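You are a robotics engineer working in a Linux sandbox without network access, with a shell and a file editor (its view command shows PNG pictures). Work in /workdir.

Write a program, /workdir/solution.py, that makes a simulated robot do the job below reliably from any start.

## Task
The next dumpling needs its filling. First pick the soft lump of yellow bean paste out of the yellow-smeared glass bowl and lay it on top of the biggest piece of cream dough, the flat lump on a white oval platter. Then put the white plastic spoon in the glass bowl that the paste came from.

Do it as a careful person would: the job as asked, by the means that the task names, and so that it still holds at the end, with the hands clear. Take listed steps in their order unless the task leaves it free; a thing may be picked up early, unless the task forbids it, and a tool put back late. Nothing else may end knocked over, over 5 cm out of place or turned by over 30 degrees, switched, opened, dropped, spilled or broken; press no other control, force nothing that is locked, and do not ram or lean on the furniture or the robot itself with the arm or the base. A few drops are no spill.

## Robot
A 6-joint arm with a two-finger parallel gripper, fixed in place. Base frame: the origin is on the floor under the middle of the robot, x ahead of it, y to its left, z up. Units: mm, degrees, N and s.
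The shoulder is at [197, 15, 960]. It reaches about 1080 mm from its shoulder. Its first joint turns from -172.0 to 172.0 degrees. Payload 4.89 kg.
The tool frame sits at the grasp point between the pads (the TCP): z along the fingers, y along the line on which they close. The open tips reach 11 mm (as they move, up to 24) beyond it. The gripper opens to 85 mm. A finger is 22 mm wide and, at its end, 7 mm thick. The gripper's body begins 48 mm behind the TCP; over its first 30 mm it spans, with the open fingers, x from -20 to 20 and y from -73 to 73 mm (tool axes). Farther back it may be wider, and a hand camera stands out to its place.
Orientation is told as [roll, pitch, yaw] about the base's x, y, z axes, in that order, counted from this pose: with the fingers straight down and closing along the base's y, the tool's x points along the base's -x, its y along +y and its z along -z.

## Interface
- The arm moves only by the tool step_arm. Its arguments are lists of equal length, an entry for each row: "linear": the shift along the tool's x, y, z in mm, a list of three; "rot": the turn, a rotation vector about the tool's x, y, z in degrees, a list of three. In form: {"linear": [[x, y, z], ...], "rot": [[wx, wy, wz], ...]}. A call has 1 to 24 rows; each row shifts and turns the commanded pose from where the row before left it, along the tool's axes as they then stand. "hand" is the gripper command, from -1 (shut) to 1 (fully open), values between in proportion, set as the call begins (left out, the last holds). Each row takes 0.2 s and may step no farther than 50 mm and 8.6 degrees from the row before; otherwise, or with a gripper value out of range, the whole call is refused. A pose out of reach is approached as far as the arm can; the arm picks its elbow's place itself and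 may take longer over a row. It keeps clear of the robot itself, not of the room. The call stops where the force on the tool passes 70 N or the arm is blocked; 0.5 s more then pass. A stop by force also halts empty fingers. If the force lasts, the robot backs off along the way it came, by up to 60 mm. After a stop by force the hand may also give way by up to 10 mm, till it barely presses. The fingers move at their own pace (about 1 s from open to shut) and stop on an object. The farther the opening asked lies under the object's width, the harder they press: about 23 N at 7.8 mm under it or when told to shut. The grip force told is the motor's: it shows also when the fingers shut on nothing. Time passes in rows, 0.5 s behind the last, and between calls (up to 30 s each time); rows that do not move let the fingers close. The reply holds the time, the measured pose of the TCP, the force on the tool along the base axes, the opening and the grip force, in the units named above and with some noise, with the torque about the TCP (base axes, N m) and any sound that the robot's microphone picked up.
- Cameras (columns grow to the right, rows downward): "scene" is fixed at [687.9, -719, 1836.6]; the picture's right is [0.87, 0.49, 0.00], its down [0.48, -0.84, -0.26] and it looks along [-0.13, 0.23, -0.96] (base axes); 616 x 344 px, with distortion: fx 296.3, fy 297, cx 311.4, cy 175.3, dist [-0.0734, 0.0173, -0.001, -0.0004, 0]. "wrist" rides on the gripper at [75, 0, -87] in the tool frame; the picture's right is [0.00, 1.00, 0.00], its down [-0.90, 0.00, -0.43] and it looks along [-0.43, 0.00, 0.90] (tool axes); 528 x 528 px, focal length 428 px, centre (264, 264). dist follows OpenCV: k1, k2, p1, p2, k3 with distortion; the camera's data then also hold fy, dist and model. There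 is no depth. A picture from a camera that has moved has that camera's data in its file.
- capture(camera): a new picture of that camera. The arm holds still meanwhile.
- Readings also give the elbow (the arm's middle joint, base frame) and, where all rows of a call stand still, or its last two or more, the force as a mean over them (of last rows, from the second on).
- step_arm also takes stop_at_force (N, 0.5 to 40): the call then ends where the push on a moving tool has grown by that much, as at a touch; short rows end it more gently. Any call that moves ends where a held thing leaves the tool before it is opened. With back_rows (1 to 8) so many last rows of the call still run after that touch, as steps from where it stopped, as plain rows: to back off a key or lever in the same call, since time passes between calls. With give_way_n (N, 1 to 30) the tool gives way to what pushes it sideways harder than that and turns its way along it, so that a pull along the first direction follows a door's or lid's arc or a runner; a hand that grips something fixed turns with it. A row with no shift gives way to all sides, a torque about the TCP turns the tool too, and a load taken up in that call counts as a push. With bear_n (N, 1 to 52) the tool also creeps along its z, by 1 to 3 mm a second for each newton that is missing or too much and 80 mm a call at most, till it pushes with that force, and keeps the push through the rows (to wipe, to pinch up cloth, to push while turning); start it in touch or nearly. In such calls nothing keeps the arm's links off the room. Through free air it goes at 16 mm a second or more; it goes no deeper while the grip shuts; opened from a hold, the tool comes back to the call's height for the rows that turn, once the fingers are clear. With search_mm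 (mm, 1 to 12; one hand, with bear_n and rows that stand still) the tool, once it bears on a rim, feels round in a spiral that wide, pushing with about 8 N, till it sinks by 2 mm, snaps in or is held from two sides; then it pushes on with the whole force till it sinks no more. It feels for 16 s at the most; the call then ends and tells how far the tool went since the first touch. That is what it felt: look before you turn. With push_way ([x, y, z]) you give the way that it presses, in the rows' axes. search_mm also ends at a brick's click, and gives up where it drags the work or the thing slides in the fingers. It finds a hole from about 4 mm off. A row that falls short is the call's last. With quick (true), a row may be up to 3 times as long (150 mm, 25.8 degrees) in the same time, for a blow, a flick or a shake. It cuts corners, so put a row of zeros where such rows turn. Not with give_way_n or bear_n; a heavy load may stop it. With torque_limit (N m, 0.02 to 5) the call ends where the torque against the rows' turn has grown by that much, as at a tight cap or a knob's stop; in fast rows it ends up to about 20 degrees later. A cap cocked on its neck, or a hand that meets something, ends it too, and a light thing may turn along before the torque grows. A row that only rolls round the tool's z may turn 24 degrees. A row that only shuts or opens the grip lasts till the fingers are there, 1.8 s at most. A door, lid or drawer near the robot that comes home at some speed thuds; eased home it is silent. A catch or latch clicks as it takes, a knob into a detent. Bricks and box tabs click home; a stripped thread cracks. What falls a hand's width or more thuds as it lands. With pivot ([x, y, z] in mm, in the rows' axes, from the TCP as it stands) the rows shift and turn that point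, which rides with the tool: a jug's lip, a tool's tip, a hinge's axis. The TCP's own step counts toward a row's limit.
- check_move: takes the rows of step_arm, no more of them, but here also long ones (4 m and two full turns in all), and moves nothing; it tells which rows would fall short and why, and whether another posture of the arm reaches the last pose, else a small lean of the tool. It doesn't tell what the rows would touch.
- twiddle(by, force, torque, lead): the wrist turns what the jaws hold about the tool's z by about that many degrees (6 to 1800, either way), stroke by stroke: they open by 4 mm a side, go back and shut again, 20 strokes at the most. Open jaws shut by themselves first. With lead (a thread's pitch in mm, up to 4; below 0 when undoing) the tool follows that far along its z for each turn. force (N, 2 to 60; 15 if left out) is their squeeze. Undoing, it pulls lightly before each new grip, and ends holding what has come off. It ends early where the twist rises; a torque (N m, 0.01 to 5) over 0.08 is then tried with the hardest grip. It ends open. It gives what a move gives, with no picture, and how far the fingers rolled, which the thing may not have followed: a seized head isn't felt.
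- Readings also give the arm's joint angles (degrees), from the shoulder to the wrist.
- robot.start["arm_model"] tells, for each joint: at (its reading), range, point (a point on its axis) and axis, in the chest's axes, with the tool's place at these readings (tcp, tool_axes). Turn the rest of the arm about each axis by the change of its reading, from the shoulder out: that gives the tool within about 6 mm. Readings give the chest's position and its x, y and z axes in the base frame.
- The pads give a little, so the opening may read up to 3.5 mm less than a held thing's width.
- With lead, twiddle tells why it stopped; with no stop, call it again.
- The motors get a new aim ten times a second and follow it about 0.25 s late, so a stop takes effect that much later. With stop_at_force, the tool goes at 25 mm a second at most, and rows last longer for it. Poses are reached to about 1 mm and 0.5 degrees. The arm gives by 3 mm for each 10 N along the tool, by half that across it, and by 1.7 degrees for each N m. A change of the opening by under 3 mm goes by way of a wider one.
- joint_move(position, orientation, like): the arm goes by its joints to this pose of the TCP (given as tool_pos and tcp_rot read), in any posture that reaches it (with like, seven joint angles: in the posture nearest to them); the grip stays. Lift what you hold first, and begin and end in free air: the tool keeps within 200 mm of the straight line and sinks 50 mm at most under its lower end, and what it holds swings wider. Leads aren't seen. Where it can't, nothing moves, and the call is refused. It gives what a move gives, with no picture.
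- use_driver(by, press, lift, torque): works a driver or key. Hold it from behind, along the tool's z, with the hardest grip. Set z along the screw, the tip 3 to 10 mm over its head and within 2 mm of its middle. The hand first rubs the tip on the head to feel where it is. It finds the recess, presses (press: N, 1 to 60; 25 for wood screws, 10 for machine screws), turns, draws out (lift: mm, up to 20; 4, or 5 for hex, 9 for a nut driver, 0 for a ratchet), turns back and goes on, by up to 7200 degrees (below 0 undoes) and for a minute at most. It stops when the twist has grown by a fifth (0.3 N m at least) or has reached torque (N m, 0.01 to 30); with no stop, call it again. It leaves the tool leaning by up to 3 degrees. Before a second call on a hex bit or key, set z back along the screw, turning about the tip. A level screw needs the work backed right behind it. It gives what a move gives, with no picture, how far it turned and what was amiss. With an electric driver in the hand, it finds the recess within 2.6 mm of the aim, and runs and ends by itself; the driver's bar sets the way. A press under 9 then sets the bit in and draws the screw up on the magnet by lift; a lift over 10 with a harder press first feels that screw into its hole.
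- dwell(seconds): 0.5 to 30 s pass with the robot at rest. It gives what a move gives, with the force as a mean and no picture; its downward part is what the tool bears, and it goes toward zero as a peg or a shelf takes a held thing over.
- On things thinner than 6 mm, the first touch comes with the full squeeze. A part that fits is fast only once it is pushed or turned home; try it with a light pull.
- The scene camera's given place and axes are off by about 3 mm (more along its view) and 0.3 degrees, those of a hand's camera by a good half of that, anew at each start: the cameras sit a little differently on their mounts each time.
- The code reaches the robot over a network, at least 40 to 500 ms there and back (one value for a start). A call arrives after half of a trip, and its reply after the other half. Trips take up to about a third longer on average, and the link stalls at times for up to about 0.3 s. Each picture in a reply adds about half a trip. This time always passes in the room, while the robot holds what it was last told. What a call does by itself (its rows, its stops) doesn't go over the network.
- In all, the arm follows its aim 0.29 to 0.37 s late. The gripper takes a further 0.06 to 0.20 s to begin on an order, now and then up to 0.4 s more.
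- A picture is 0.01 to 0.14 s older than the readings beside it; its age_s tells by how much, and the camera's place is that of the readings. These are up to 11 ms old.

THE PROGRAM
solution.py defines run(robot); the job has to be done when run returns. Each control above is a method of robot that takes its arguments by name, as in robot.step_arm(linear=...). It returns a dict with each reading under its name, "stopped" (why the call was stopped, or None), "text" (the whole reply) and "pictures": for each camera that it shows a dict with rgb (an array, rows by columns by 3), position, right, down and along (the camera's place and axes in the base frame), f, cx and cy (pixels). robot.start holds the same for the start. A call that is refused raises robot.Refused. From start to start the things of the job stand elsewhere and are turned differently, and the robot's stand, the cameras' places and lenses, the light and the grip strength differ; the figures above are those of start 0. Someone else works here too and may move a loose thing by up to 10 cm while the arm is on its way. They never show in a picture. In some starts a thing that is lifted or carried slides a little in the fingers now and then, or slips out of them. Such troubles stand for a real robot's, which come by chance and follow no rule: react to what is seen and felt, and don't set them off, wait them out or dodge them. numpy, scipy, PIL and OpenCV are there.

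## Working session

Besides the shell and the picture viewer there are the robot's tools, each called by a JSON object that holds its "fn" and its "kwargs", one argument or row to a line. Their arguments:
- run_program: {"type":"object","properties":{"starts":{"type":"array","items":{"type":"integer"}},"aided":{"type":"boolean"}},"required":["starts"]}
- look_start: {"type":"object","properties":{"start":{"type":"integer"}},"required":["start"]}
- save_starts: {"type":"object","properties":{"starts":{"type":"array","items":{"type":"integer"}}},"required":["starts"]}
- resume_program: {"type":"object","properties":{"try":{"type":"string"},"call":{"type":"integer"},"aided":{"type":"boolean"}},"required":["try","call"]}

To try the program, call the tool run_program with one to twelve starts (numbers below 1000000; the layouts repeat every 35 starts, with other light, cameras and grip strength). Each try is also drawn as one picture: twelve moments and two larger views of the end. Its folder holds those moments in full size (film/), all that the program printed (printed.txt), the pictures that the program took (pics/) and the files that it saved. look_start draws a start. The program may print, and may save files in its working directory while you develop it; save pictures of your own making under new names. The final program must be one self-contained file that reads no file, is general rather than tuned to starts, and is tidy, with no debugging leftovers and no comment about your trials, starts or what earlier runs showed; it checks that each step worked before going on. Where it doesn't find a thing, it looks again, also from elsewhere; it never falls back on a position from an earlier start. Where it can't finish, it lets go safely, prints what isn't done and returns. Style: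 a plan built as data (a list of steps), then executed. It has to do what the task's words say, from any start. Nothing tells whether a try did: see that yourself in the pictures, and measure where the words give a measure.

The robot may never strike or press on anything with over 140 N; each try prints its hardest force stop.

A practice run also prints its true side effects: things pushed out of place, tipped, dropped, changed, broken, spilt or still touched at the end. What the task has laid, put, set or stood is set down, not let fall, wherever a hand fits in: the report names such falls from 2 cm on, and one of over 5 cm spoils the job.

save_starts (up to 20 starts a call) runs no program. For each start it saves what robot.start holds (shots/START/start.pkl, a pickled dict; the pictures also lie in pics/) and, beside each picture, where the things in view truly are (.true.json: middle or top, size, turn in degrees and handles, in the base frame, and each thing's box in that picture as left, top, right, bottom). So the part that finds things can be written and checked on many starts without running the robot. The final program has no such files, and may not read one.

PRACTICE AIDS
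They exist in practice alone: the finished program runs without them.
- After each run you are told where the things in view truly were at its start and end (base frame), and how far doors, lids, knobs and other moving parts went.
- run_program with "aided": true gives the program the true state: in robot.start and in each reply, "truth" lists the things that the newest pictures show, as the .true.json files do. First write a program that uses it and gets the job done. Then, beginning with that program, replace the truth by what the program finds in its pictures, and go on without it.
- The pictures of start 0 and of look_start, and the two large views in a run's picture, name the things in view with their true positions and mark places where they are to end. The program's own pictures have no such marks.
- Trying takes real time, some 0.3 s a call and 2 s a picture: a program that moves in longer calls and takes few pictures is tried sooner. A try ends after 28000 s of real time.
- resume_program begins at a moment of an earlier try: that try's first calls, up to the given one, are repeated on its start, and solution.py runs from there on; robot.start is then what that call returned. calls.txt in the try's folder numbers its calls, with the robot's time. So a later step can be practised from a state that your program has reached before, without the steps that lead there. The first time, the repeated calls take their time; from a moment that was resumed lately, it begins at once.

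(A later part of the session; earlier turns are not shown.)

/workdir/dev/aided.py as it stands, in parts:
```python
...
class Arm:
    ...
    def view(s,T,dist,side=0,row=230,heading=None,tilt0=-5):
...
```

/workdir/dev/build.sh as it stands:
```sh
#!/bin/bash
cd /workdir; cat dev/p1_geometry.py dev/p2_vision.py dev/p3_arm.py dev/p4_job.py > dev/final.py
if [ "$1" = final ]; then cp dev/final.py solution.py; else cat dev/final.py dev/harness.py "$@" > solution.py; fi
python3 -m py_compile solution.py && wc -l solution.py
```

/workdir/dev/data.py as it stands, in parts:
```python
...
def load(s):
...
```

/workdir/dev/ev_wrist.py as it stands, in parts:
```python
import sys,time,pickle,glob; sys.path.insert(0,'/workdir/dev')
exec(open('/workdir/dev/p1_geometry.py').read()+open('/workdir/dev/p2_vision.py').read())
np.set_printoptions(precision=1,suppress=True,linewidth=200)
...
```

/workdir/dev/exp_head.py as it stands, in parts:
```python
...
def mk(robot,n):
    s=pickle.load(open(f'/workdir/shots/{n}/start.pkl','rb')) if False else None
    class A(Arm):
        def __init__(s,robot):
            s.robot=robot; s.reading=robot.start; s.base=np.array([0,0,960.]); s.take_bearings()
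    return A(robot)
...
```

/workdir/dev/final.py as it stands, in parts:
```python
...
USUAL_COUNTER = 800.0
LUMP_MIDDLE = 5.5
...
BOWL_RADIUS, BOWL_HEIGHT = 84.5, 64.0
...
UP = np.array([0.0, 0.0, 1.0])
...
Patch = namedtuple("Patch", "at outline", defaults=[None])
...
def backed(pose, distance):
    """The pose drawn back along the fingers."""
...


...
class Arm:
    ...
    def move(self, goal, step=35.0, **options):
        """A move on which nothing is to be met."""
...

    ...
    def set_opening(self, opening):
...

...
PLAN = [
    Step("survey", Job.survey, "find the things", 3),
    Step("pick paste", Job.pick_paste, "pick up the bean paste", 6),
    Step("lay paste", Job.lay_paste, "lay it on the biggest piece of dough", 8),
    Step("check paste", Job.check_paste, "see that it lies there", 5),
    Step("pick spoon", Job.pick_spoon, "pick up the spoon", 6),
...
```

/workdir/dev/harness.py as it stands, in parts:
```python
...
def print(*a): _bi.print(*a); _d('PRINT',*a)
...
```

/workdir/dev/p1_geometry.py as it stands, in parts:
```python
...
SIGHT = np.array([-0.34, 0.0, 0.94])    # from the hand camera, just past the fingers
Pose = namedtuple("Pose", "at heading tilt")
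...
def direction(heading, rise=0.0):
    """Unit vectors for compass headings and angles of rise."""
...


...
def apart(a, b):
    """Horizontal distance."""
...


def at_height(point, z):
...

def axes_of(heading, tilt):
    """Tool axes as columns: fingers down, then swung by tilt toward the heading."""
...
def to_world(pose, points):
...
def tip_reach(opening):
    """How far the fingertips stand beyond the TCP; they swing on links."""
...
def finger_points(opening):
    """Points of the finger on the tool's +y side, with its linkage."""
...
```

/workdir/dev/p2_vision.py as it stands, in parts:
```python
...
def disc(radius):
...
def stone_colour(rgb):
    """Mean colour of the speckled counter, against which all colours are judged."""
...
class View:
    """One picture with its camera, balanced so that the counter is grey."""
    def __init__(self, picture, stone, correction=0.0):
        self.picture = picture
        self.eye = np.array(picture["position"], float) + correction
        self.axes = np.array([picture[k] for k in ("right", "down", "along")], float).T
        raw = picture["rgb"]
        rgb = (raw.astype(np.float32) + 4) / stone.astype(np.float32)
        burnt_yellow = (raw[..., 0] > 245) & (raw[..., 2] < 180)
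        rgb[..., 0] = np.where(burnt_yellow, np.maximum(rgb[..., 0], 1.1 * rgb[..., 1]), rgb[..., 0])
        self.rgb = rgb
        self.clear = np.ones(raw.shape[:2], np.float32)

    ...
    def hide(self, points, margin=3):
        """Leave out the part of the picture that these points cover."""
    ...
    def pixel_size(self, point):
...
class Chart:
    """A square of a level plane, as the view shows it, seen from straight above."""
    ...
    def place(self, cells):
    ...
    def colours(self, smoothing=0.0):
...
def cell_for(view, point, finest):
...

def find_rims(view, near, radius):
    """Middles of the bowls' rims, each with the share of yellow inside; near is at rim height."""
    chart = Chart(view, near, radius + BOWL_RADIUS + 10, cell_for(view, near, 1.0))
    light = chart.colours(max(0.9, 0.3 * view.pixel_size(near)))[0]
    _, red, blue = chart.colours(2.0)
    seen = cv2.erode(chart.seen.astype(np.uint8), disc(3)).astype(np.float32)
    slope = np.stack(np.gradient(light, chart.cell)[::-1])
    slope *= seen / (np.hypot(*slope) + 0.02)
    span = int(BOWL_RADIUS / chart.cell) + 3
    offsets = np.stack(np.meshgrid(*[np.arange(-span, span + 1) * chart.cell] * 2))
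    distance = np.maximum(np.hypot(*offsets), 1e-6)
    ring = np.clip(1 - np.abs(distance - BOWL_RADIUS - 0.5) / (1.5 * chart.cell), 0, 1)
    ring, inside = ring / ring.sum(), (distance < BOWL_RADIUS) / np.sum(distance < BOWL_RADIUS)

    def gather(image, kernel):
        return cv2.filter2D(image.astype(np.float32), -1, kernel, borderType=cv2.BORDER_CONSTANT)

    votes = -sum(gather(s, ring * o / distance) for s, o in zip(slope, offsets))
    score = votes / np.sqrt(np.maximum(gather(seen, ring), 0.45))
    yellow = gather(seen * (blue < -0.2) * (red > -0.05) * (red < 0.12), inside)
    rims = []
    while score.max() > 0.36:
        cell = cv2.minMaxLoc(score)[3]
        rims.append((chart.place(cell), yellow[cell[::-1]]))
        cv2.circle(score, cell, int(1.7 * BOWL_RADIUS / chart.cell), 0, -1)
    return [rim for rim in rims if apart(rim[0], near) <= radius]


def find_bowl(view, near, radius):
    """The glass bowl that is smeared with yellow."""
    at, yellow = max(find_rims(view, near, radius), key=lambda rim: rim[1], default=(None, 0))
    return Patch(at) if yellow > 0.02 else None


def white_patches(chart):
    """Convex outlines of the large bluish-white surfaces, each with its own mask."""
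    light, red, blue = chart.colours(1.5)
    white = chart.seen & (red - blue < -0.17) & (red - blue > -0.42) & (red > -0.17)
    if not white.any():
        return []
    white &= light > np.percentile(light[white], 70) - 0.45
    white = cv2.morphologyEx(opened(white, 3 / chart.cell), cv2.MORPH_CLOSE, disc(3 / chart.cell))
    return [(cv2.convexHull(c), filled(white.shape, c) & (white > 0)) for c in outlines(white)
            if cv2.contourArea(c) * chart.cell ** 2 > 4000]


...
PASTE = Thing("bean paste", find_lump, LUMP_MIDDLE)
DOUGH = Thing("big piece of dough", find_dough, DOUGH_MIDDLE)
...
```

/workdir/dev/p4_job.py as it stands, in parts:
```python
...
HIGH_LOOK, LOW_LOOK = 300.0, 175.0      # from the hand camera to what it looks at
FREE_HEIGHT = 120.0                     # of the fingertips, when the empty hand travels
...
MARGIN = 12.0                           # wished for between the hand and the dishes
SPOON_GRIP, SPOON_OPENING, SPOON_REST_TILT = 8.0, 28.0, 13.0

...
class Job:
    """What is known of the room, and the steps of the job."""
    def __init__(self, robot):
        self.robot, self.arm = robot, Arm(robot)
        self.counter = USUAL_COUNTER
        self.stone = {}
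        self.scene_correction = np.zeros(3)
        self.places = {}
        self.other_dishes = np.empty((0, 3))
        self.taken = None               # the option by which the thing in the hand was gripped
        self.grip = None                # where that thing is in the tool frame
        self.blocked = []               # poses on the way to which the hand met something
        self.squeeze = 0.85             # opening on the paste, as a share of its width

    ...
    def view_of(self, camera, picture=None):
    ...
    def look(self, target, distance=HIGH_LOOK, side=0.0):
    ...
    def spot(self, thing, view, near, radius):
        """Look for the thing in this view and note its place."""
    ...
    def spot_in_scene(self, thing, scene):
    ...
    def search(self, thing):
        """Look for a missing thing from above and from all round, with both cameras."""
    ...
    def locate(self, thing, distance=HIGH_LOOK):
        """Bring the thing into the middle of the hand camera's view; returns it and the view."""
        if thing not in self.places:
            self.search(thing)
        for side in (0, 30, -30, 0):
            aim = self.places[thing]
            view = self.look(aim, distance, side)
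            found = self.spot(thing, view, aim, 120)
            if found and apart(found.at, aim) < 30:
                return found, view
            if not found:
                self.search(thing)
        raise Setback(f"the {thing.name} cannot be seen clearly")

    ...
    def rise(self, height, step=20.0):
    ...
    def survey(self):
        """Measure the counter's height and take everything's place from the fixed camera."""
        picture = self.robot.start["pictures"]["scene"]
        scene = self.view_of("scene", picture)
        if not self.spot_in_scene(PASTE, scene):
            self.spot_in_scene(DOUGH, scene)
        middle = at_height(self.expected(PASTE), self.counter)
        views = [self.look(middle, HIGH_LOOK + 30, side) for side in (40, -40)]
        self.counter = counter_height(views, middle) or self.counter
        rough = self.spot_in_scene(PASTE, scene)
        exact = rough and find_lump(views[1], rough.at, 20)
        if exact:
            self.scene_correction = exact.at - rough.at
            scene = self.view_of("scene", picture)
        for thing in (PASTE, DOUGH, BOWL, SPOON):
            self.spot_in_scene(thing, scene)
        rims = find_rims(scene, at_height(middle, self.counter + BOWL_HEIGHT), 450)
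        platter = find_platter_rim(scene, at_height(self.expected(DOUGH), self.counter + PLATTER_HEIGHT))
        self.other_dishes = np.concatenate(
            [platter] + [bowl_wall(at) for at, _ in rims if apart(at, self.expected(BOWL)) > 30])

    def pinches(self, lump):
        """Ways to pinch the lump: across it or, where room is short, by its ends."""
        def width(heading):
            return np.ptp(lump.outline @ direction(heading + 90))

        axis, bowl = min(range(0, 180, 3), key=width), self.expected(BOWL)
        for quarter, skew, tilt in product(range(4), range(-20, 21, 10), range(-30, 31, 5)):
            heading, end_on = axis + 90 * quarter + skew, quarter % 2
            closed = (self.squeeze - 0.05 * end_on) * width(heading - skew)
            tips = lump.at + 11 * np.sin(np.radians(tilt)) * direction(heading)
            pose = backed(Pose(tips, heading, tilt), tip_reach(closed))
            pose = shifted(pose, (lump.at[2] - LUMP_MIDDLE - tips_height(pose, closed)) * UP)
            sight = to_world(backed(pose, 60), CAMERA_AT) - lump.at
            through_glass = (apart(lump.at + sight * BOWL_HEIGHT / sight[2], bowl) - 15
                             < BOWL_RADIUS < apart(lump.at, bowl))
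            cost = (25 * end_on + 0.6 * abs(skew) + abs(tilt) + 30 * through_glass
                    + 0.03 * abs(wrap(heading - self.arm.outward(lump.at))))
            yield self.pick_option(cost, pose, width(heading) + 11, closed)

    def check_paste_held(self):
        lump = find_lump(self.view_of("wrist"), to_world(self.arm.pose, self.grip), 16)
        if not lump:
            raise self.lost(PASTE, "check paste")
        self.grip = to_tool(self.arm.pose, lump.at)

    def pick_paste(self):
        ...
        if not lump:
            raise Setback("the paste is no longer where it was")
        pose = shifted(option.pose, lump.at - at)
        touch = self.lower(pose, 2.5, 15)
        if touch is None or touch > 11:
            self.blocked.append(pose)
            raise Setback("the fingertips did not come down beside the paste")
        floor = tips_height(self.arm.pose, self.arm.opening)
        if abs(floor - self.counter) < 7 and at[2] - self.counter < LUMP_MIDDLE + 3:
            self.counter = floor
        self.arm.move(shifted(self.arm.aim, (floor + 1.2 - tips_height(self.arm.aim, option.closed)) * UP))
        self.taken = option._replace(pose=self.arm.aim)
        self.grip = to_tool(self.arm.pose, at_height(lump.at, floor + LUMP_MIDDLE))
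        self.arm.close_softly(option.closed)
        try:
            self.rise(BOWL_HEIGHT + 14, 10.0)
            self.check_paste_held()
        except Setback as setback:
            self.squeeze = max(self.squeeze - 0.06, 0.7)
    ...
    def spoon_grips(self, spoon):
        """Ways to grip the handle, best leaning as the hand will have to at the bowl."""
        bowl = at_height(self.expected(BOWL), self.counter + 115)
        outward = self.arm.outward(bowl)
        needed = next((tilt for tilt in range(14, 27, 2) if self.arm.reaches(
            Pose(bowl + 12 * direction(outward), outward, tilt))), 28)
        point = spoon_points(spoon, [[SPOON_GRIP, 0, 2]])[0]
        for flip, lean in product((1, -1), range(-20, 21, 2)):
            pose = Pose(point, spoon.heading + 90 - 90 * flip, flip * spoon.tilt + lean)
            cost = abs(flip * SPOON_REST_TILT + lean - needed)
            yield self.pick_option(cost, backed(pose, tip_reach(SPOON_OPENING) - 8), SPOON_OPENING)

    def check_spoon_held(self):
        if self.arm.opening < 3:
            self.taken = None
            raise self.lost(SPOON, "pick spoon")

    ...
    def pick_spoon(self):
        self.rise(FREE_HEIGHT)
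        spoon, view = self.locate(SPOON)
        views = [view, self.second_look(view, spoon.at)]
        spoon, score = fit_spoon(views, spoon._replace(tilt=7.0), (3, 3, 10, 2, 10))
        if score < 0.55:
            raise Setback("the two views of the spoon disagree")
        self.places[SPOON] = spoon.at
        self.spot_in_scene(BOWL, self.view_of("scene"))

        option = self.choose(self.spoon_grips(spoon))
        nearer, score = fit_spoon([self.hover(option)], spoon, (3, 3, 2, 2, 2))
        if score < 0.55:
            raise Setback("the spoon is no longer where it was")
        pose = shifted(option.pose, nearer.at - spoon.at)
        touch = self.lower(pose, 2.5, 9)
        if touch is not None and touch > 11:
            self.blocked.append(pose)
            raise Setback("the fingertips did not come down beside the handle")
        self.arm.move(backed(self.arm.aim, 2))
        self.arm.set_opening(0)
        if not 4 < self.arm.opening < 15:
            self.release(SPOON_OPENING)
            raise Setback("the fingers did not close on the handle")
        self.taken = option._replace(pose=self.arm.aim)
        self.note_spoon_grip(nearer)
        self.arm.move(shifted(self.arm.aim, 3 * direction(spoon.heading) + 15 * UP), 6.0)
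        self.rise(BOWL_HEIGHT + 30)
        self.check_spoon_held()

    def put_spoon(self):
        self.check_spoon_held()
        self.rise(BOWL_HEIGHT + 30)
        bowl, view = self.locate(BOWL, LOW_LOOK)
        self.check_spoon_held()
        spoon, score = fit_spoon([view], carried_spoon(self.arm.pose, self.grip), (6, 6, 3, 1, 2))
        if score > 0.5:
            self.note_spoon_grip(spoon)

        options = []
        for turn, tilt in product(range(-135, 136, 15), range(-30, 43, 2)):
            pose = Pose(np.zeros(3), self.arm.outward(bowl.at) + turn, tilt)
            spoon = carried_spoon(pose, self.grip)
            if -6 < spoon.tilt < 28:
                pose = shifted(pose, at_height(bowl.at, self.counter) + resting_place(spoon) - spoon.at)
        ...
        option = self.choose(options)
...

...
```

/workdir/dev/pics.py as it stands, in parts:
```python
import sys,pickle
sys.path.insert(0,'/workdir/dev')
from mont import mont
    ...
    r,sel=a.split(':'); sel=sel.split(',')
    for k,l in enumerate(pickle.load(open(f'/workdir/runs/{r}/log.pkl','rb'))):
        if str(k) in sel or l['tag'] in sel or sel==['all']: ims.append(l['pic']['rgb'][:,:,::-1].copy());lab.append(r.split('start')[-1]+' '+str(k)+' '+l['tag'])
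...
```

View /tmp/a.png

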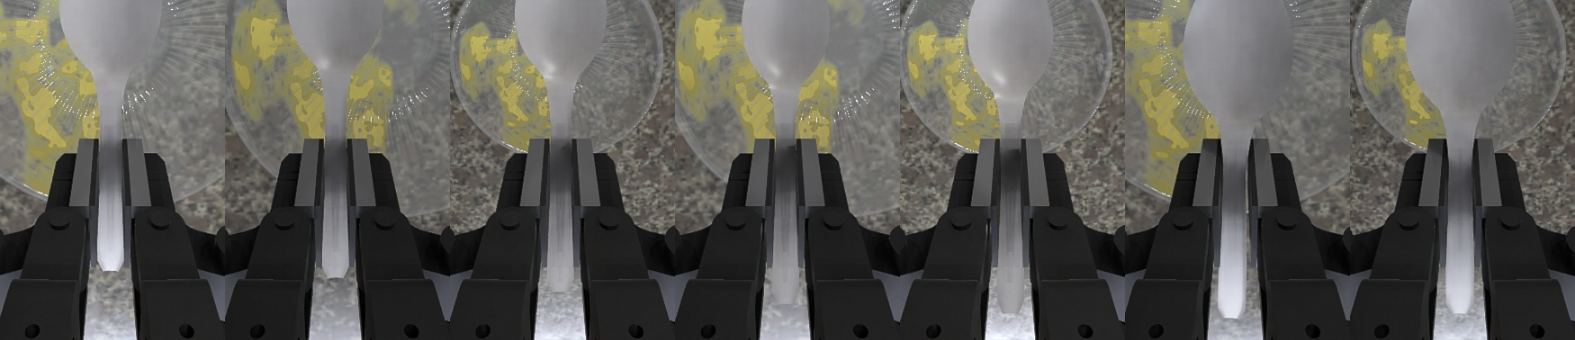

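```bash
cd /workdir; python3 - <<'EOF'
import re,glob,ast
exec(open('dev/p1_geometry.py').read())
np.set_printoptions(legacy='1.25',precision=1,suppress=True,linewidth=200)
for f in sorted(glob.glob('runs/01[3-6]_*/debug.txt')):
    sp=None;done=False
    lines=open(f).read().split('\n')
    for i,l in enumerate(lines):
        m=re.search(r'TRUE plastic spoon (\[.*?\]) (\S+) (\S+)',l)
        if m and sp is None: sp=np.array(ast.literal_eval(m[1])); yaw=float(m[2])
        if 'pick_spoon/lower' in l and 'stop_at_force\': 2.5' in l and not done:
            m=re.search(r'\} (\[.*?\]) (\[.*?\]) w ([\d.]+)',l); p=np.array(ast.literal_eval(m[1])); r=ast.literal_eval(m[2]); w=float(m[3])
            P=Pose(p,r[2],-r[1]); c=to_world(P,[[11,0,tip_reach(w)],[0,0,tip_reach(w)],[-11,0,tip_reach(w)]])-sp
            d=direction(yaw+180)
            nxt=re.search(r'\} (\[.*?\])',lines[i+2])
            print(f[5:-10],'tilt',P.tilt,'stopped' in l,[(round(x@d,1),round(x[2]+sp[2],1)) for x in c],'side',round(c[1]@direction(yaw+270),1),'back',np.array(ast.literal_eval(nxt[1]))-p); done=True
EOF
grep -h -A8 '"plastic spoon"' shots/0/pics/000_scene.true.json | head -30; python3 -c "
import json;print([t for t in json.load(open('/workdir/shots/0/pics/000_scene.true.json')) if t['name'] in('plastic spoon','oval platter')])" 2>&1 | cut -c1-900
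```

```text
014_start0 tilt 14.5 True [(-0.8, 819.1), (9.8, 821.9), (20.5, 824.6)] side -1.4 back [ 0.  -0.1  2.3]
014_start12 tilt 12.9 True [(-3.4, 818.2), (7.3, 820.6), (18.0, 823.1)] side -2.8 back [0.4 0.3 2. ]
014_start16 tilt 26.9 False [(-4.0, 810.6), (5.8, 815.6), (15.6, 820.6)] side -2.6 back [-0.4 -0.2  1.6]
016_start10 tilt 13.1 True [(-2.1, 818.8), (8.6, 821.3), (19.3, 823.8)] side -0.9 back [-0.9 -0.4  2.3]
016_start11 tilt 26.9 True [(-1.4, 813.4), (8.4, 818.4), (18.2, 823.4)] side -1.6 back [-0.6  0.1  1.2]
016_start14 tilt 13.7 True [(0.2, 820.1), (10.9, 822.7), (21.6, 825.3)] side -2.7 back [ 0.  -0.1  2.1]
016_start19 tilt 15.7 True [(-3.6, 817.1), (7.0, 820.0), (17.6, 823.0)] side -1.0 back [-0.4  0.7  2. ]
016_start2 tilt 19.3 True [(3.2, 819.8), (13.6, 823.4), (24.0, 827.0)] side -1.0 back [0.1 0.2 2.1]
016_start20 tilt 12.4 True [(-0.7, 821.7), (10.0, 824.1), (20.8, 826.4)] side 1.8 back [-0.3  1.1  2. ]
016_start24 tilt 12.8 True [(3.4, 823.0), (14.1, 825.4), (24.8, 827.8)] side -1.1 back [-0.3 -0.1  2.1]
016_start44 tilt 18.7 True [(-0.8, 818.0), (9.6, 821.5), (20.0, 825.1)] side 0.0 back [-1.8 -1.   1.8]
016_start45 tilt 13.0 True [(2.6, 822.3), (13.3, 824.7), (24.0, 827.2)] side -2.5 back [-1.1  0.8  1. ]
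016_start49 tilt 12.4 True [(2.4, 823.0), (13.1, 825.3), (23.8, 827.7)] side 0.5 back [-1.  -0.5  2.2]
016_start7 tilt 13.1 True [(-1.0, 819.7), (9.7, 822.2), (20.4, 824.7)] side -1.1 back [0. 0. 2.]
016_start8 tilt 13.7 True [(1.6, 821.8), (12.3, 824.4), (23.0, 827.0)] side -0.6 back [-0.8 -0.3  1.9]
{"time_s": 0.0, "things": [{"name": "bean paste lump", "centre": [671.0, -560.0, 805.0], "corners": [[686.0, -565.0, 802.0], [668.0, -545.0, 805.0], [656.0, -549.0, 806.0], [677.0, -576.0, 803.0]], "top_z": 812.0, "box": [325, 207, 332, 217]}, {"name": "dough lump", "centre": [677.0, -277.0, 810.0], "corners": [[685.0, -306.0, 810.0], [702.0, -256.0, 809.0], [672.0, -252.0, 810.0], [655.0, -293.0, 810.0]], "top_z": 817.0, "box": [360, 140, 376, 154]}, {"name": "plastic spoon", "centre": [788.0, -298.0, 823.0], "size": [129.0, 30.0, 12.0], "yaw": -174.0, "tilt": 14, "foot_top_z": [801.0, 844.0], "box": [375, 157, 411, 170]}, {"name": "glass paste bowl", "centre": [624.0, -753.0, 832.0], "size": [169.0, 169.0, 64.0], "yaw": -28.0, "tilt": 0, "foot_top_z": [800.0, 864.0], "box": [262, 228, 314, 282]}, {"name": "leaf shred", "centre": [512.0, -459.0, 801.0], "corners": [[519.0, -459.0, 801.0], [520.0, -453.0, 801.0], [501.0, -464.0, 801.0], [501.0, -464.0, 801.0]], "top_z": 801.0}, {"name": "leaf shred", "centre": [518.0, -468.0, 801.0], "corners": [[529.0, -461.0, 801.0], [528.0, -456.0, 801.0], [502.0, -474.0, 801.0], [505.0, -475.0, 801.0]], "top_z": 801.0}]}
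Traceback (most recent call last):
  File "<string>", line 2, in <module>
    import json;print([t for t in json.load(open('/workdir/shots/0/pics/000_scene.true.json')) if t['name'] in('plastic spoon','oval platter')])
                                                                                                  ~^^^^^^^^
TypeError: string indices must be integers, not 'str'
```

```bash
cd /workdir; cat > /tmp/t5.py <<'EOF'
import sys,time,pickle,glob; sys.path.insert(0,'/workdir/dev')
base=open('/workdir/dev/p1_geometry.py').read()+open('/workdir/dev/p2_vision.py').read().replace("yellow[cell[::-1]]))","yellow[cell[::-1]],score.max()))").replace("score.max() > 0.36","score.max() > 0.1")
base=base.replace("cell_for(view, near, 1.0))\n    light = chart.colours(max(0.9, 0.3 * view.pixel_size(near)))[0]","cell_for(view, near, CELL))\n    light = chart.colours(max(SIG, 0.3 * view.pixel_size(near)))[0]").replace("+ 0.02)\n    span","+ EPS)\n    span").replace("BOWL_RADIUS - 0.5)","BOWL_RADIUS - DR)")
exec(base)
np.set_printoptions(legacy='1.25',precision=2,suppress=True,linewidth=200)
S=[]
for r in sorted(glob.glob('/workdir/runs/01[46]_start*')):
    log=pickle.load(open(r+'/log.pkl','rb')); stone=stone_colour(log[0]['pic']['rgb'])
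    ls=[l for l in log if l['tag'] in('put_spoon','check_spoon') and l['cam']=='wrist']
    low=[l for l in ls if l['pic']['position'][2]<1080][:1]; high=[l for l in ls if l['pic']['position'][2]>1080][:1]
    for kind,ll in (('low',low),('high',high)):
      for l in ll:
        v=View(l['pic'],stone);P=Pose(np.array(l['p']),l['rpy'][2],-l['rpy'][1])
        for s in (1,-1): v.hide(to_world(P,finger_points(l['width'])*[1,s,1]))
        S.append((kind,r[-8:],v,np.array(l['truth']['glass paste bowl']['centre'])))
    del log
for CELL,SIG,EPS,DR in eval(sys.argv[1]):
  for K in ('low','high'):
    sc=[];er=[];fs=[]
    for kind,r,v,B in S:
        if kind!=K: continue
        R=find_rims(v,at_height(B,864),120)
        t=[(s,apart(a,B)) for a,y,s in R if apart(a,B)<12]; f=[s for a,y,s in R if apart(a,B)>=12]
        sc.append(t[0][0] if t else 0); er.append(t[0][1] if t else 99); fs.append(max(f,default=0))
    print(K,CELL,SIG,EPS,DR,'score',np.sort(sc)[[0,1,2,len(sc)//2,-1]],'err',np.sort(er)[[len(er)//2,-2,-1]],'false',round(max(fs),2))
EOF
python3 /tmp/t5.py "[(1,.9,.02,.5),(1,1.5,.02,.5),(1.5,1.5,.01,1),(2,1.5,.01,1),(2,2,.01,1),(2,2,.005,1),(2,2.5,.005,1.5),(1,.6,.02,.5),(1,.9,.01,.5)]"
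```

```text
low 1 0.9 0.02 0.5 score [0.27 0.29 0.29 0.38 0.59] err [2.12 5.7  5.7 ] false 0
high 1 0.9 0.02 0.5 score [0.31 0.32 0.36 0.44 0.74] err [1.58 3.54 4.74] false 0
low 1 1.5 0.02 0.5 score [0.3  0.32 0.33 0.46 0.57] err [1.58 5.7  5.7 ] false 0
high 1 1.5 0.02 0.5 score [0.36 0.39 0.41 0.53 0.7 ] err [1.58 3.81 3.81] false 0
low 1.5 1.5 0.01 1 score [0.32 0.33 0.33 0.45 0.62] err [2.12 6.36 6.36] false 0
high 1.5 1.5 0.01 1 score [0.39 0.42 0.43 0.54 0.73] err [2.12 4.74 4.74] false 0
low 2 1.5 0.01 1 score [0.32 0.32 0.32 0.45 0.57] err [2.55 5.7  7.11] false 0
high 2 1.5 0.01 1 score [0.39 0.43 0.45 0.55 0.71] err [2.12 4.3  4.74] false 0
low 2 2 0.01 1 score [0.35 0.35 0.37 0.48 0.57] err [2.55 5.7  5.7 ] false 0
high 2 2 0.01 1 score [0.45 0.47 0.5  0.59 0.7 ] err [1.58 4.3  4.74] false 0
low 2 2 0.005 1 score [0.38 0.39 0.41 0.54 0.63] err [1.58 5.7  5.7 ] false 0
high 2 2 0.005 1 score [0.5  0.54 0.56 0.66 0.77] err [1.58 4.3  4.74] false 0
low 2 2.5 0.005 1.5 score [0.39 0.42 0.43 0.53 0.64] err [2.55 5.7  6.04] false 0
high 2 2.5 0.005 1.5 score [0.52 0.54 0.57 0.66 0.75] err [1.58 4.3  4.74] false 0
low 1 0.6 0.02 0.5 score [0.27 0.28 0.29 0.35 0.59] err [2.12 5.15 5.7 ] false 0
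high 1 0.6 0.02 0.5 score [0.27 0.28 0.32 0.42 0.74] err [2.12 4.3  5.15] false 0
low 1 0.9 0.01 0.5 score [0.3  0.32 0.32 0.43 0.65] err [2.12 5.7  5.7 ] false 0
high 1 0.9 0.01 0.5 score [0.33 0.36 0.39 0.49 0.8 ] err [1.58 3.54 4.74] false 0
```

```bash
cd /workdir; cat > /tmp/t6.py <<'EOF'
import sys,time,pickle,glob,json; sys.path.insert(0,'/workdir/dev')
base=open('/workdir/dev/p1_geometry.py').read()+open('/workdir/dev/p2_vision.py').read().replace("yellow[cell[::-1]]))","yellow[cell[::-1]],score.max()))").replace("score.max() > 0.36","score.max() > 0.2")
base=base.replace("cell_for(view, near, 1.0))\n    light = chart.colours(max(0.9, 0.3 * view.pixel_size(near)))[0]","cell_for(view, near, CELL))\n    light = chart.colours(max(SIG, 0.3 * view.pixel_size(near)))[0]").replace("+ 0.02)\n    span","+ EPS)\n    span").replace("BOWL_RADIUS - 0.5)","BOWL_RADIUS - DR)")
exec(base)
np.set_printoptions(legacy='1.25',precision=2,suppress=True,linewidth=200)
S=[]
for n in range(0,115,2):
    s=pickle.load(open(f'/workdir/shots/{n}/start.pkl','rb')); p=s['pictures']['scene']
    T={t['name']:np.array(t['centre']) for t in json.load(open(f'/workdir/shots/{n}/pics/000_scene.true.json'))['things']}
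    if 'glass paste bowl' in T: S.append((n,View(p,stone_colour(p['rgb'])),T))
for CELL,SIG,EPS,DR in eval(sys.argv[1]):
    ps=[];os_=[];fs=[];fy=[];er=[]
    for n,v,T in S:
        R=find_rims(v,at_height(T['dough lump'] if 'dough lump' in T else T['glass paste bowl'],864),750)
        b=[(s,apart(a,T['glass paste bowl'])) for a,y,s in R if apart(a,T['glass paste bowl'])<20]
        ps.append(b[0][0] if b else 0); er.append(b[0][1] if b else 0)
        if 'glass oil bowl' in T: os_.append(max([s for a,y,s in R if apart(a,T['glass oil bowl'])<20],default=0))
        F=[(s,y) for a,y,s in R if apart(a,T['glass paste bowl'])>=20 and apart(a,T.get('glass oil bowl',[0,0]))>=20]
        fs.append(max([s for s,y in F],default=0)); fy.append(max([s for s,y in F if y>0.02],default=0))
    print(CELL,SIG,EPS,DR,'paste',np.sort(ps)[:5],'err',np.max(er).round(1),'oil',np.sort(os_)[:6],np.median(os_).round(2),'false',np.sort(fs)[-4:],'false yellow',np.sort(fy)[-4:])
EOF
python3 /tmp/t6.py "[(1,.9,.02,.5),(2,2,.005,1),(2,2,.01,1),(2,1.5,.01,1)]"
```

```text
1 0.9 0.02 0.5 paste [0.57 0.58 0.58 0.58 0.61] err 11.8 oil [] nan false [0.63 0.63 0.63 0.64] false yellow [0.2  0.21 0.21 0.22]
2 2 0.005 1 paste [0.7  0.7  0.71 0.73 0.73] err 12.3 oil [] nan false [0.7  0.71 0.71 0.73] false yellow [0.3  0.3  0.3  0.32]
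2 2 0.01 1 paste [0.63 0.64 0.64 0.65 0.65] err 12.3 oil [] nan false [0.62 0.63 0.63 0.65] false yellow [0.25 0.26 0.26 0.28]
2 1.5 0.01 1 paste [0.6  0.6  0.62 0.63 0.63] err 12.3 oil [] nan false [0.63 0.64 0.66 0.67] false yellow [0.25 0.25 0.25 0.27]
numpy/_core/fromnumeric.py:3860: RuntimeWarning: Mean of empty slice.
  return _methods._mean(a, axis=axis, dtype=dtype,
numpy/_core/_methods.py:144: RuntimeWarning: invalid value encountered in scalar divide
  ret = ret.dtype.type(ret / rcount)
```

```bash
cd /workdir; sed -i "s/    if 'glass paste bowl' in T: S.append/    if 'bean paste lump' in T: T['glass oil bowl']=T['bean paste lump']+[250,-19,0]\n    if 'glass paste bowl' in T and 'glass oil bowl' in T: S.append/" /tmp/t6.py; python3 /tmp/t6.py "[(1,.9,.02,.5),(2,2,.005,1),(2,2,.01,1),(2,1.5,.01,1)]"
```

```text
1 0.9 0.02 0.5 paste [0.57 0.58 0.58 0.58 0.61] err 11.8 oil [0. 0. 0. 0. 0. 0.] 0.54 false [0.42 0.45 0.45 0.48] false yellow [0.2  0.21 0.21 0.22]
2 2 0.005 1 paste [0.7  0.7  0.71 0.73 0.73] err 12.3 oil [0. 0. 0. 0. 0. 0.] 0.64 false [0.55 0.58 0.59 0.6 ] false yellow [0.3  0.3  0.3  0.32]
2 2 0.01 1 paste [0.63 0.64 0.64 0.65 0.65] err 12.3 oil [0. 0. 0. 0. 0. 0.] 0.56 false [0.5  0.52 0.53 0.54] false yellow [0.25 0.26 0.26 0.28]
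2 1.5 0.01 1 paste [0.6  0.6  0.62 0.63 0.63] err 12.3 oil [0. 0. 0. 0. 0. 0.] 0.56 false [0.48 0.51 0.52 0.53] false yellow [0.25 0.25 0.25 0.27]
```

```bash
cd /workdir; cat >> /tmp/t6.py <<'EOF'
for n,v,T in S[:26]:
    R=find_rims(v,at_height(T['bean paste lump'],864),450)
    print(n,[((a-T['bean paste lump'])[:2].round().astype(int).tolist(),round(float(s),2),round(float(y),2)) for a,y,s in R if s>0.28 and apart(a,T['glass paste bowl'])>=20])
EOF
python3 /tmp/t6.py "[(2,2,.01,1)]"
```

```text
2 2 0.01 1 paste [0.63 0.64 0.64 0.65 0.65] err 12.3 oil [0. 0. 0. 0. 0. 0.] 0.56 false [0.5  0.52 0.53 0.54] false yellow [0.25 0.26 0.26 0.28]
0 [([246, -20], 0.59, 0.0), ([88, 154], 0.39, -0.0), ([336, 112], 0.32, -0.0)]
2 [([256, -22], 0.63, -0.0), ([344, 114], 0.35, 0.0), ([86, 158], 0.34, -0.0), ([12, 298], 0.32, 0.0)]
4 [([248, -22], 0.56, -0.0), ([92, 160], 0.36, -0.0), ([-368, -224], 0.36, -0.0), ([268, -180], 0.31, 0.0), ([16, 300], 0.3, 0.0)]
6 [([256, -16], 0.53, -0.0), ([-370, -228], 0.36, -0.0), ([100, 168], 0.36, -0.0), ([26, 308], 0.32, 0.0)]
8 [([-372, -222], 0.35, -0.0), ([100, 166], 0.33, 0.0), ([22, 304], 0.33, 0.0), ([254, -20], 0.32, -0.0), ([-286, -40], 0.28, 0.0)]
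10 [([254, -16], 0.49, -0.0), ([96, 166], 0.37, -0.0), ([-368, -222], 0.35, -0.0), ([268, -168], 0.32, 0.0), ([-242, 180], 0.29, -0.0), ([20, 304], 0.29, 0.0)]
12 [([256, -18], 0.56, -0.0), ([92, 162], 0.36, -0.0), ([-374, -228], 0.34, -0.0), ([-248, 208], 0.34, -0.0), ([446, 22], 0.32, 0.0), ([18, 300], 0.29, 0.0)]
14 [([248, -16], 0.55, -0.0), ([88, 176], 0.37, 0.0), ([14, 314], 0.35, 0.0), ([-384, -228], 0.33, -0.0), ([-428, 2], 0.29, 0.0), ([358, 136], 0.29, 0.0)]
16 [([254, -10], 0.59, 0.0), ([-374, -220], 0.37, -0.0), ([102, 176], 0.36, -0.0), ([-160, 310], 0.31, 0.0), ([22, 316], 0.29, 0.0)]
18 [([250, -26], 0.58, 0.0), ([88, 146], 0.37, -0.0), ([336, 110], 0.34, -0.0), ([-248, 40], 0.3, 0.0)]
20 [([252, -12], 0.55, -0.0), ([96, 176], 0.36, -0.0), ([-366, -204], 0.35, -0.0), ([20, 314], 0.35, 0.0)]
22 [([248, -24], 0.6, 0.0), ([340, 100], 0.35, -0.0), ([84, 152], 0.33, 0.0), ([8, 288], 0.3, 0.0)]
24 [([-372, -228], 0.36, -0.0), ([98, 164], 0.33, -0.0), ([22, 302], 0.31, 0.0), ([-152, 176], 0.3, -0.0), ([-286, -44], 0.28, -0.0)]
26 [([252, -20], 0.49, -0.0), ([-372, -230], 0.37, -0.0), ([14, 294], 0.3, 0.0), ([88, 156], 0.3, 0.0)]
28 [([252, -22], 0.47, 0.0), ([-372, -226], 0.38, -0.0), ([94, 160], 0.34, -0.0), ([20, 298], 0.33, 0.0), ([-160, 186], 0.3, 0.0), ([-290, -46], 0.29, -0.0)]
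30 [([248, -14], 0.46, -0.0), ([-366, -208], 0.35, -0.0), ([20, 308], 0.34, 0.0), ([94, 170], 0.34, -0.0)]
32 [([250, -20], 0.61, 0.0), ([-364, -228], 0.38, -0.0), ([16, 228], 0.35, -0.0), ([262, 170], 0.28, -0.0)]
34 [([-376, -226], 0.38, -0.0), ([94, 162], 0.34, 0.0), ([-138, 146], 0.29, -0.0), ([18, 300], 0.29, 0.0), ([-290, -48], 0.29, -0.0)]
36 [([254, -14], 0.55, 0.0), ([92, 170], 0.39, 0.0), ([-374, -224], 0.33, 0.0), ([18, 308], 0.31, 0.0), ([-166, 222], 0.3, -0.0)]
38 [([256, -16], 0.63, -0.0), ([346, 118], 0.35, 0.0), ([80, 166], 0.31, 0.0), ([4, 308], 0.28, 0.0)]
40 [([-374, -224], 0.35, 0.0), ([86, 160], 0.34, 0.0), ([244, -22], 0.29, 0.0), ([10, 298], 0.29, 0.0), ([-168, 204], 0.28, 0.0)]
42 [([254, -20], 0.62, -0.0), ([-342, -232], 0.36, -0.0), ([86, 162], 0.36, -0.0), ([10, 302], 0.32, 0.0), ([-288, 156], 0.31, 0.0)]
44 [([254, -24], 0.62, 0.0), ([96, 162], 0.36, -0.0), ([-376, -228], 0.34, -0.0), ([-184, 258], 0.31, 0.0), ([18, 302], 0.3, 0.0)]
46 [([252, -14], 0.56, -0.0), ([10, 316], 0.38, 0.0), ([88, 178], 0.36, -0.0), ([-382, -206], 0.34, 0.0), ([358, 138], 0.3, 0.0), ([-302, -16], 0.29, -0.0)]
48 [([94, 166], 0.39, -0.0), ([-372, -224], 0.36, 0.0), ([250, -16], 0.35, -0.0)]
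50 [([-372, -228], 0.39, 0.0), ([94, 160], 0.33, -0.0), ([20, 298], 0.32, 0.0), ([256, -18], 0.31, -0.0), ([-272, 152], 0.28, 0.0)]
```

```bash
cd /workdir; cat > /tmp/t7.py <<'EOF'
import sys,time,pickle,glob; sys.path.insert(0,'/workdir/dev')
base=open('/workdir/dev/p1_geometry.py').read()+open('/workdir/dev/p2_vision.py').read().replace("yellow[cell[::-1]]))","yellow[cell[::-1]],score.max()))").replace("score.max() > 0.36","score.max() > 0.12")
base=base.replace("cell_for(view, near, 1.0))\n    light = chart.colours(max(0.9, 0.3 * view.pixel_size(near)))[0]","cell_for(view, near, CELL))\n    light = chart.colours(SIG)[0]").replace("+ 0.02)\n    span","+ EPS)\n    span").replace("BOWL_RADIUS - 0.5)","BOWL_RADIUS - DR)")
exec(base)
np.set_printoptions(legacy='1.25',precision=2,suppress=True,linewidth=200)
CELL,SIG,EPS,DR=1.5,1.3,.015,.7
T=[];F=[]
for r in sorted(glob.glob('/workdir/runs/01[46]_start*')):
    if '44' in r[-3:]: continue
    log=pickle.load(open(r+'/log.pkl','rb')); stone=stone_colour(log[0]['pic']['rgb'])
    for k,l in enumerate(log[:20]):
        if l['cam']!='wrist' or l['pic']['position'][2]<1000: continue
        v=View(l['pic'],stone);P=Pose(np.array(l['p']),l['rpy'][2],-l['rpy'][1])
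        for s in (1,-1): v.hide(to_world(P,finger_points(l['width'])*[1,s,1]))
        B=np.array(l['truth']['glass paste bowl']['centre'])
        d=axes_of(P.heading,P.tilt)@SIGHT; near=v.eye+d*(805-v.eye[2])/d[2]
        for a,y,s in find_rims(v,at_height(near,864),190):
            if y>0.012: (T if apart(a,B)<8 else F).append((round(float(s),2),round(float(y),3),round(apart(a,B)),r[-4:],k,l['tag']))
print(len(T),sorted(T)[:12]); print(len(F),sorted(F)[::-1][:14])
EOF
python3 /tmp/t7.py
```

```text
82 [(0.17, 0.017, 1, 'rt19', 3, 'pick_paste'), (0.25, 0.072, 2, 'art8', 3, 'pick_paste'), (0.26, 0.081, 1, 'rt20', 8, 'pick_paste'), (0.27, 0.065, 3, 'rt24', 16, 'put_spoon'), (0.27, 0.142, 3, 'art8', 16, 'put_spoon'), (0.28, 0.048, 2, 'art2', 19, 'put_spoon'), (0.28, 0.061, 2, 'rt20', 3, 'pick_paste'), (0.29, 0.061, 5, 'rt45', 17, 'put_spoon'), (0.29, 0.08, 2, 'rt20', 6, 'pick_paste'), (0.29, 0.104, 5, 'art2', 14, 'put_spoon'), (0.3, 0.144, 2, 'rt14', 17, 'put_spoon'), (0.3, 0.147, 2, 'rt49', 16, 'put_spoon')]
78 [(0.43, 0.021, 510, 'rt11', 12, 'pick_paste'), (0.4, 0.018, 383, 'rt24', 9, 'check_paste'), (0.4, 0.014, 390, 'art8', 9, 'check_paste'), (0.39, 0.023, 422, 'rt19', 9, 'check_paste'), (0.39, 0.023, 421, 'rt19', 16, 'check_paste'), (0.39, 0.013, 364, 'rt14', 9, 'check_paste'), (0.38, 0.024, 502, 'rt16', 15, 'check_paste'), (0.38, 0.023, 500, 'art2', 9, 'check_paste'), (0.38, 0.013, 363, 'rt45', 9, 'check_paste'), (0.37, 0.023, 498, 'art0', 15, 'check_paste'), (0.37, 0.023, 497, 'art0', 8, 'check_paste'), (0.37, 0.02, 503, 'rt11', 11, 'pick_paste'), (0.37, 0.018, 378, 'rt12', 15, 'check_paste'), (0.37, 0.017, 368, 'rt49', 9, 'check_paste')]
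```

```bash
cd /workdir; sed -i 's/if y>0.012:/if y>0.027:/; s/sorted(T)\[:12\])/sorted(T)[:6],sorted(T,key=lambda t:t[1])[:6])/' /tmp/t7.py; python3 /tmp/t7.py
```

```text
81 [(0.25, 0.072, 2, 'art8', 3, 'pick_paste'), (0.26, 0.081, 1, 'rt20', 8, 'pick_paste'), (0.27, 0.065, 3, 'rt24', 16, 'put_spoon'), (0.27, 0.142, 3, 'art8', 16, 'put_spoon'), (0.28, 0.048, 2, 'art2', 19, 'put_spoon'), (0.28, 0.061, 2, 'rt20', 3, 'pick_paste')] [(0.28, 0.048, 2, 'art2', 19, 'put_spoon'), (0.48, 0.052, 2, 'rt10', 14, 'pick_paste'), (0.52, 0.052, 2, 'rt45', 1, 'survey'), (0.44, 0.055, 2, 'art0', 0, 'survey'), (0.46, 0.055, 3, 'rt12', 1, 'survey'), (0.39, 0.057, 5, 'rt45', 15, 'put_spoon')]
6 [(0.15, 0.045, 143, 'rt19', 1, 'survey'), (0.15, 0.043, 149, 'art7', 1, 'survey'), (0.14, 0.029, 150, 'art7', 3, 'pick_paste'), (0.14, 0.027, 141, 'rt24', 17, 'put_spoon'), (0.14, 0.027, 140, 'rt24', 19, 'put_spoon'), (0.13, 0.03, 142, 'rt49', 18, 'put_spoon')]
```

```bash
cd /workdir; for f in runs/01[2-6]_*/debug.txt; do echo "$f $(grep -c 'TRUE glass' $f) $(grep -c 'TRUE dough' $f) $(grep -m2 'TRUE plastic' $f | tr -d '\n' | tr -s ' ') $(grep -m2 'TRUE bean' $f | tr -d '\n'| tr -s ' ')" | sed 's/TRUE//g;s/None//g;s/plastic spoon/S/g;s/bean paste lump/L/g;s/\.0//g'; done 2>/dev/null
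```

```text
runs/012_start0/debug.txt 0 0  
runs/012_start18/debug.txt 0 0  
runs/012_start3/debug.txt 0 0  
runs/013_start0/debug.txt 1 1   S [788, -298, 823] -174 14   L [671, -560, 805]  
runs/013_start12/debug.txt 1 1   S [824, -334, 823] -174 14   L [706, -595, 805]    L [708, -597, 884]  
runs/013_start16/debug.txt 1 1   S [859, -298, 823] -174 14   L [741, -560, 805]    L [739, -562, 882]  
runs/014_start0/debug.txt 1 1   S [788, -298, 823] -174 14  S [625, -750, 921] 128 13   L [671, -560, 805]    L [671, -560, 882]  
runs/014_start12/debug.txt 1 1   S [824, -334, 823] -174 14  S [619, -654, 919] 130 1   L [706, -595, 805]    L [716, -585, 879]  
runs/014_start16/debug.txt 1 1   S [859, -298, 823] -174 14  S [692, -748, 925] 130 12   L [741, -560, 805]    L [742, -560, 881]  
runs/016_start10/debug.txt 1 1   S [788, -227, 823] -174 14  S [580, -547, 915] 134 6   L [671, -489, 805]    L [685, -474, 879]  
runs/016_start11/debug.txt 1 1   S [859, -298, 823] -174 14  S [715, -746, 923] 132 12   L [741, -560, 805]    L [743, -560, 882]  
runs/016_start14/debug.txt 1 1   S [859, -227, 823] -174 14  S [645, -545, 915] 137 7   L [741, -489, 805]    L [741, -488, 882]  
runs/016_start19/debug.txt 1 1   S [859, -298, 823] -174 14  S [716, -674, 919] 135 15   L [741, -560, 805]    L [726, -537, 882]  
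runs/016_start2/debug.txt 1 1   S [894, -263, 823] -174 14  S [692, -707, 917] 132 11   L [777, -524, 805]    L [771, -520, 882]  
runs/016_start20/debug.txt 1 1   S [824, -263, 823] -174 14  S [677, -621, 916] 135 1   L [706, -525, 805]    L [697, -529, 805]  
runs/016_start24/debug.txt 1 1   S [788, -298, 823] -174 14  S [574, -634, 915] 129 5   L [671, -560, 805]    L [670, -559, 882]  
runs/016_start44/debug.txt 1 1   S [859, -298, 823] -174 14  S [657, -746, 929] 130 14   L [741, -560, 805]    L [742, -557, 894]  
runs/016_start45/debug.txt 1 1   S [788, -227, 823] -174 14  S [579, -545, 917] 134 5   L [671, -489, 805]    L [685, -474, 880]  
runs/016_start49/debug.txt 1 1   S [859, -227, 823] -174 14  S [646, -544, 912] 137 3   L [741, -489, 805]    L [743, -488, 883]  
runs/016_start7/debug.txt 1 1   S [788, -227, 823] -174 14  S [607, -604, 918] 133 7   L [671, -489, 805]    L [671, -489, 882]  
runs/016_start8/debug.txt 1 1   S [824, -334, 823] -174 14  S [619, -672, 917] 130 5   L [706, -595, 805]    L [706, -596, 880]  
```

```bash
cd /workdir; python3 - <<'EOF'
import re
p='dev/p2_vision.py'; s=open(p).read()
old=s[s.index('def find_rims'):s.index('def white_patches')]
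new='''def find_rims(view, near, radius):
    """Middles of the bowls' rims, each with the share of yellow inside; near is at rim height."""
    chart = Chart(view, near, radius + BOWL_RADIUS + 10, cell_for(view, near, 1.5))
    light = chart.colours(1.3)[0]
    _, red, blue = chart.colours(2.0)
    seen = cv2.erode(chart.seen.astype(np.uint8), disc(3)).astype(np.float32)
    slope = np.stack(np.gradient(light, chart.cell)[::-1])
    slope *= seen / (np.hypot(*slope) + 0.015)
    span = int(BOWL_RADIUS / chart.cell) + 3
    offsets = np.stack(np.meshgrid(*[np.arange(-span, span + 1) * chart.cell] * 2))
    distance = np.maximum(np.hypot(*offsets), 1e-6)
    ring = np.clip(1 - np.abs(distance - BOWL_RADIUS - 0.7) / (1.5 * chart.cell), 0, 1)
    ring, inside = ring / ring.sum(), (distance < BOWL_RADIUS) / np.sum(distance < BOWL_RADIUS)

    def gather(image, kernel):
        return cv2.filter2D(image.astype(np.float32), -1, kernel, borderType=cv2.BORDER_CONSTANT)

    votes = -sum(gather(s, ring * o / distance) for s, o in zip(slope, offsets))
    score = votes / np.sqrt(np.maximum(gather(seen, ring), 0.45))
    yellow = gather(seen * (blue < -0.2) * (red > -0.05) * (red < 0.12), inside)
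    convincing = 0.2 if radius < 200 else 0.39      # a wide search meets more chance rings
    rims = []
    while score.max() > convincing:
        cell = cv2.minMaxLoc(score)[3]
        rims.append((chart.place(cell), yellow[cell[::-1]]))
        cv2.circle(score, cell, int(1.7 * BOWL_RADIUS / chart.cell), 0, -1)
    return [rim for rim in rims if apart(rim[0], near) <= radius]


def find_bowl(view, near, radius):
    """The glass bowl that is smeared with more yellow than the lump alone would show."""
    at, yellow = max(find_rims(view, near, radius), key=lambda rim: rim[1], default=(None, 0))
    return Patch(at) if yellow > 0.034 else None


'''
s=s.replace(old,new); open(p,'w').write(s)

p='dev/p4_job.py'; s=open(p).read()
s=s.replace("SPOON_REST_TILT = 8.0, 28.0, 13.0","SPOON_REST_TILT = 2.0, 28.0, 13.0")
s=s.replace("        self.counter = USUAL_COUNTER\n","        self.counter, self.counter_felt = USUAL_COUNTER, False\n")
s=s.replace("self.squeeze = 0.85             #","self.squeeze = 0.83             #")
s=s.replace("(self.squeeze - 0.05 * end_on)","(self.squeeze - 0.13 * end_on)")
s=s.replace("""        for side in (0, 30, -30, 0):
            aim = self.places[thing]
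            view = self.look(aim, distance, side)
            found = self.spot(thing, view, aim, 120)
            if found and apart(found.at, aim) < 30:
                return found, view
            if not found:
                self.search(thing)
""","""        for side in (0, 0, 30, -30):
            aim = self.places[thing]
            view = self.look(aim, distance, side)
            found = self.spot(thing, view, aim, 120)
            if found and apart(found.at, aim) < 30:
                return found, view
            if not found:
                self.search(thing)
                distance = HIGH_LOOK
""")
s=s.replace("""            self.spot_in_scene(DOUGH, scene)
        middle =""","""            self.spot_in_scene(DOUGH, scene)
            self.search(PASTE)
        middle =""")
s=s.replace("""        if abs(floor - self.counter) < 7 and at[2] - self.counter < LUMP_MIDDLE + 3:
            self.counter = floor
""","""        if not self.counter_felt:
            self.correct_heights(floor - max(at[2] - LUMP_MIDDLE - 1.5, self.counter))
""")
s=s.replace("""    def check_paste_held(self):""","""    def correct_heights(self, by):
        \"\"\"The first touch tells by how much the hand camera misjudges heights.\"\"\"
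        self.counter, self.counter_felt = self.counter + by, True
        self.places = {thing: at + by * UP for thing, at in self.places.items()}

    def check_paste_held(self):""")
s=s.replace("tip_reach(SPOON_OPENING) - 8)","tip_reach(SPOON_OPENING) - 10)")
s=s.replace("self.arm.move(backed(self.arm.aim, 2))","self.arm.move(backed(self.arm.aim, 1.5))")
open(p,'w').write(s)
EOF
cat > dev/watch.py <<'EOF'

# practice only: a picture right after opening
_rel=Job.release
def _release(self,opening):
    self.arm.set_opening(opening); self.view_of("wrist"); self.taken=None
    self.rise(FREE_HEIGHT,15.0); self.view_of("wrist")
EOF
sed -i "s/^for CELL.*//" /dev/null; dev/build.sh; sed -i 's/replace("score.max() > 0.36","score.max() > 0.2")/replace("convincing = 0.2 if radius < 200 else 0.39","convincing=0.28")/' /tmp/t6.py; python3 /tmp/t6.py "[(0,0,0,0)]" | cut -c1-200 | head -16
```

```text
1025 solution.py
0 0 0 0 paste [0.59 0.6  0.6  0.61 0.64] err 11.2 oil [0. 0. 0. 0. 0. 0.] 0.56 false [0.45 0.48 0.49 0.51] false yellow [0 0 0 0]
0 [([246, -21], 0.57, -0.0), ([86, 152], 0.36, -0.0), ([335, 112], 0.28, -0.0)]
2 [([255, -22], 0.64, 0.0), ([87, 159], 0.31, -0.0), ([10, 297], 0.3, 0.0)]
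4 [([248, -22], 0.56, -0.0), ([92, 160], 0.34, -0.0), ([-366, -224], 0.31, -0.0)]
6 [([256, -16], 0.54, 0.0), ([-358, -213], 0.33, -0.0), ([99, 168], 0.33, -0.0), ([24, 308], 0.29, 0.0)]
8 [([255, -20], 0.34, 0.0), ([98, 165], 0.31, -0.0), ([-370, -222], 0.3, -0.0), ([22, 304], 0.29, 0.0)]
10 [([254, -16], 0.48, -0.0), ([94, 166], 0.34, -0.0), ([-366, -220], 0.31, -0.0), ([268, -168], 0.29, -0.0)]
12 [([255, -20], 0.57, -0.0), ([92, 162], 0.32, -0.0), ([-249, 207], 0.32, -0.0), ([-374, -228], 0.29, -0.0)]
14 [([248, -18], 0.54, 0.0), ([87, 176], 0.34, -0.0), ([14, 314], 0.32, 0.0), ([-381, -213], 0.3, -0.0)]
16 [([253, -12], 0.59, 0.0), ([102, 176], 0.34, -0.0), ([-374, -219], 0.33, 0.0), ([-160, 308], 0.29, 0.0)]
18 [([251, -25], 0.57, -0.0), ([88, 146], 0.34, 0.0), ([336, 109], 0.3, 0.0)]
20 [([252, -14], 0.53, 0.0), ([96, 176], 0.34, -0.0), ([-366, -206], 0.32, -0.0), ([20, 314], 0.31, 0.0)]
22 [([248, -24], 0.59, -0.0), ([-380, -231], 0.33, -0.0), ([82, 150], 0.31, -0.0), ([340, 98], 0.29, 0.0)]
24 [([98, 164], 0.3, -0.0), ([-364, -222], 0.3, -0.0)]
26 [([250, -20], 0.52, 0.0), ([-370, -230], 0.33, -0.0), ([90, 158], 0.28, -0.0)]
28 [([250, -22], 0.48, -0.0), ([-374, -228], 0.34, 0.0), ([94, 160], 0.32, -0.0), ([-172, 174], 0.29, -0.0), ([20, 297], 0.29, 0.0)]sed: couldn't edit /dev/null: not a regular file
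```

{"fn": "run_program", "kwargs": {
  "starts": [11,14,8,24,2,44,45,20,10,1,4,5],
  "aided": true
}}

```text
start 11: the simulator could not run this start; take another

start 14: the simulator could not run this start; take another

start 8: the simulator could not run this start; take another

start 24: the simulator could not run this start; take another

start 2: the simulator could not run this start; take another

start 44: the simulator could not run this start; take another

start 45: the simulator could not run this start; take another

start 20: the simulator could not run this start; take another

start 10: the simulator could not run this start; take another

start 1: the simulator could not run this start; take another

start 4: the simulator could not run this start; take another

start 5: the simulator could not run this start; take another
```

```bash
cd /workdir; ls -t runs | head -5; ls -la runs/$(ls -t runs | head -1); df -h /workdir /tmp | cat; free -m; du -sh runs shots; python3 -c "
import os,tempfile;os.chdir(tempfile.mkdtemp());exec(open('/workdir/solution.py').read());print('loads',PLAN[0].name)"
```

```text
022_start10
021_start10
020_start10
019_start10
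018_start11
total 2764
drwxr-xr-x  4 agent agent    4096 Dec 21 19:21 .
drwxr-xr-x 41 agent agent    4096 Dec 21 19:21 ..
-rw-r--r--  1 agent agent     493 Jan  1  1970 calls.txt
drwxr-xr-x  2 agent agent    4096 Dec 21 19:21 film
-rw-r--r--  1 agent agent 1099151 Jan  1  1970 film.png
-rw-r--r--  1 agent agent 1673630 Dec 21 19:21 log.pkl
drwxr-xr-x  2 agent agent    4096 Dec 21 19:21 pics
-rw-r--r--  1 agent agent     157 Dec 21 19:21 printed.txt
-rw-r--r--  1 agent agent   27136 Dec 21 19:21 solution.py
Filesystem      Size  Used Avail Use% Mounted on
/dev/vda        252G  3.2G   79G   4% /
/dev/vda        252G  3.2G   79G   4% /
               total        used        free      shared  buff/cache   available
Mem:            3987         339        3467          13         403        3647
Swap:              0           0           0
1.5G	runs
243M	shots
loads survey
```

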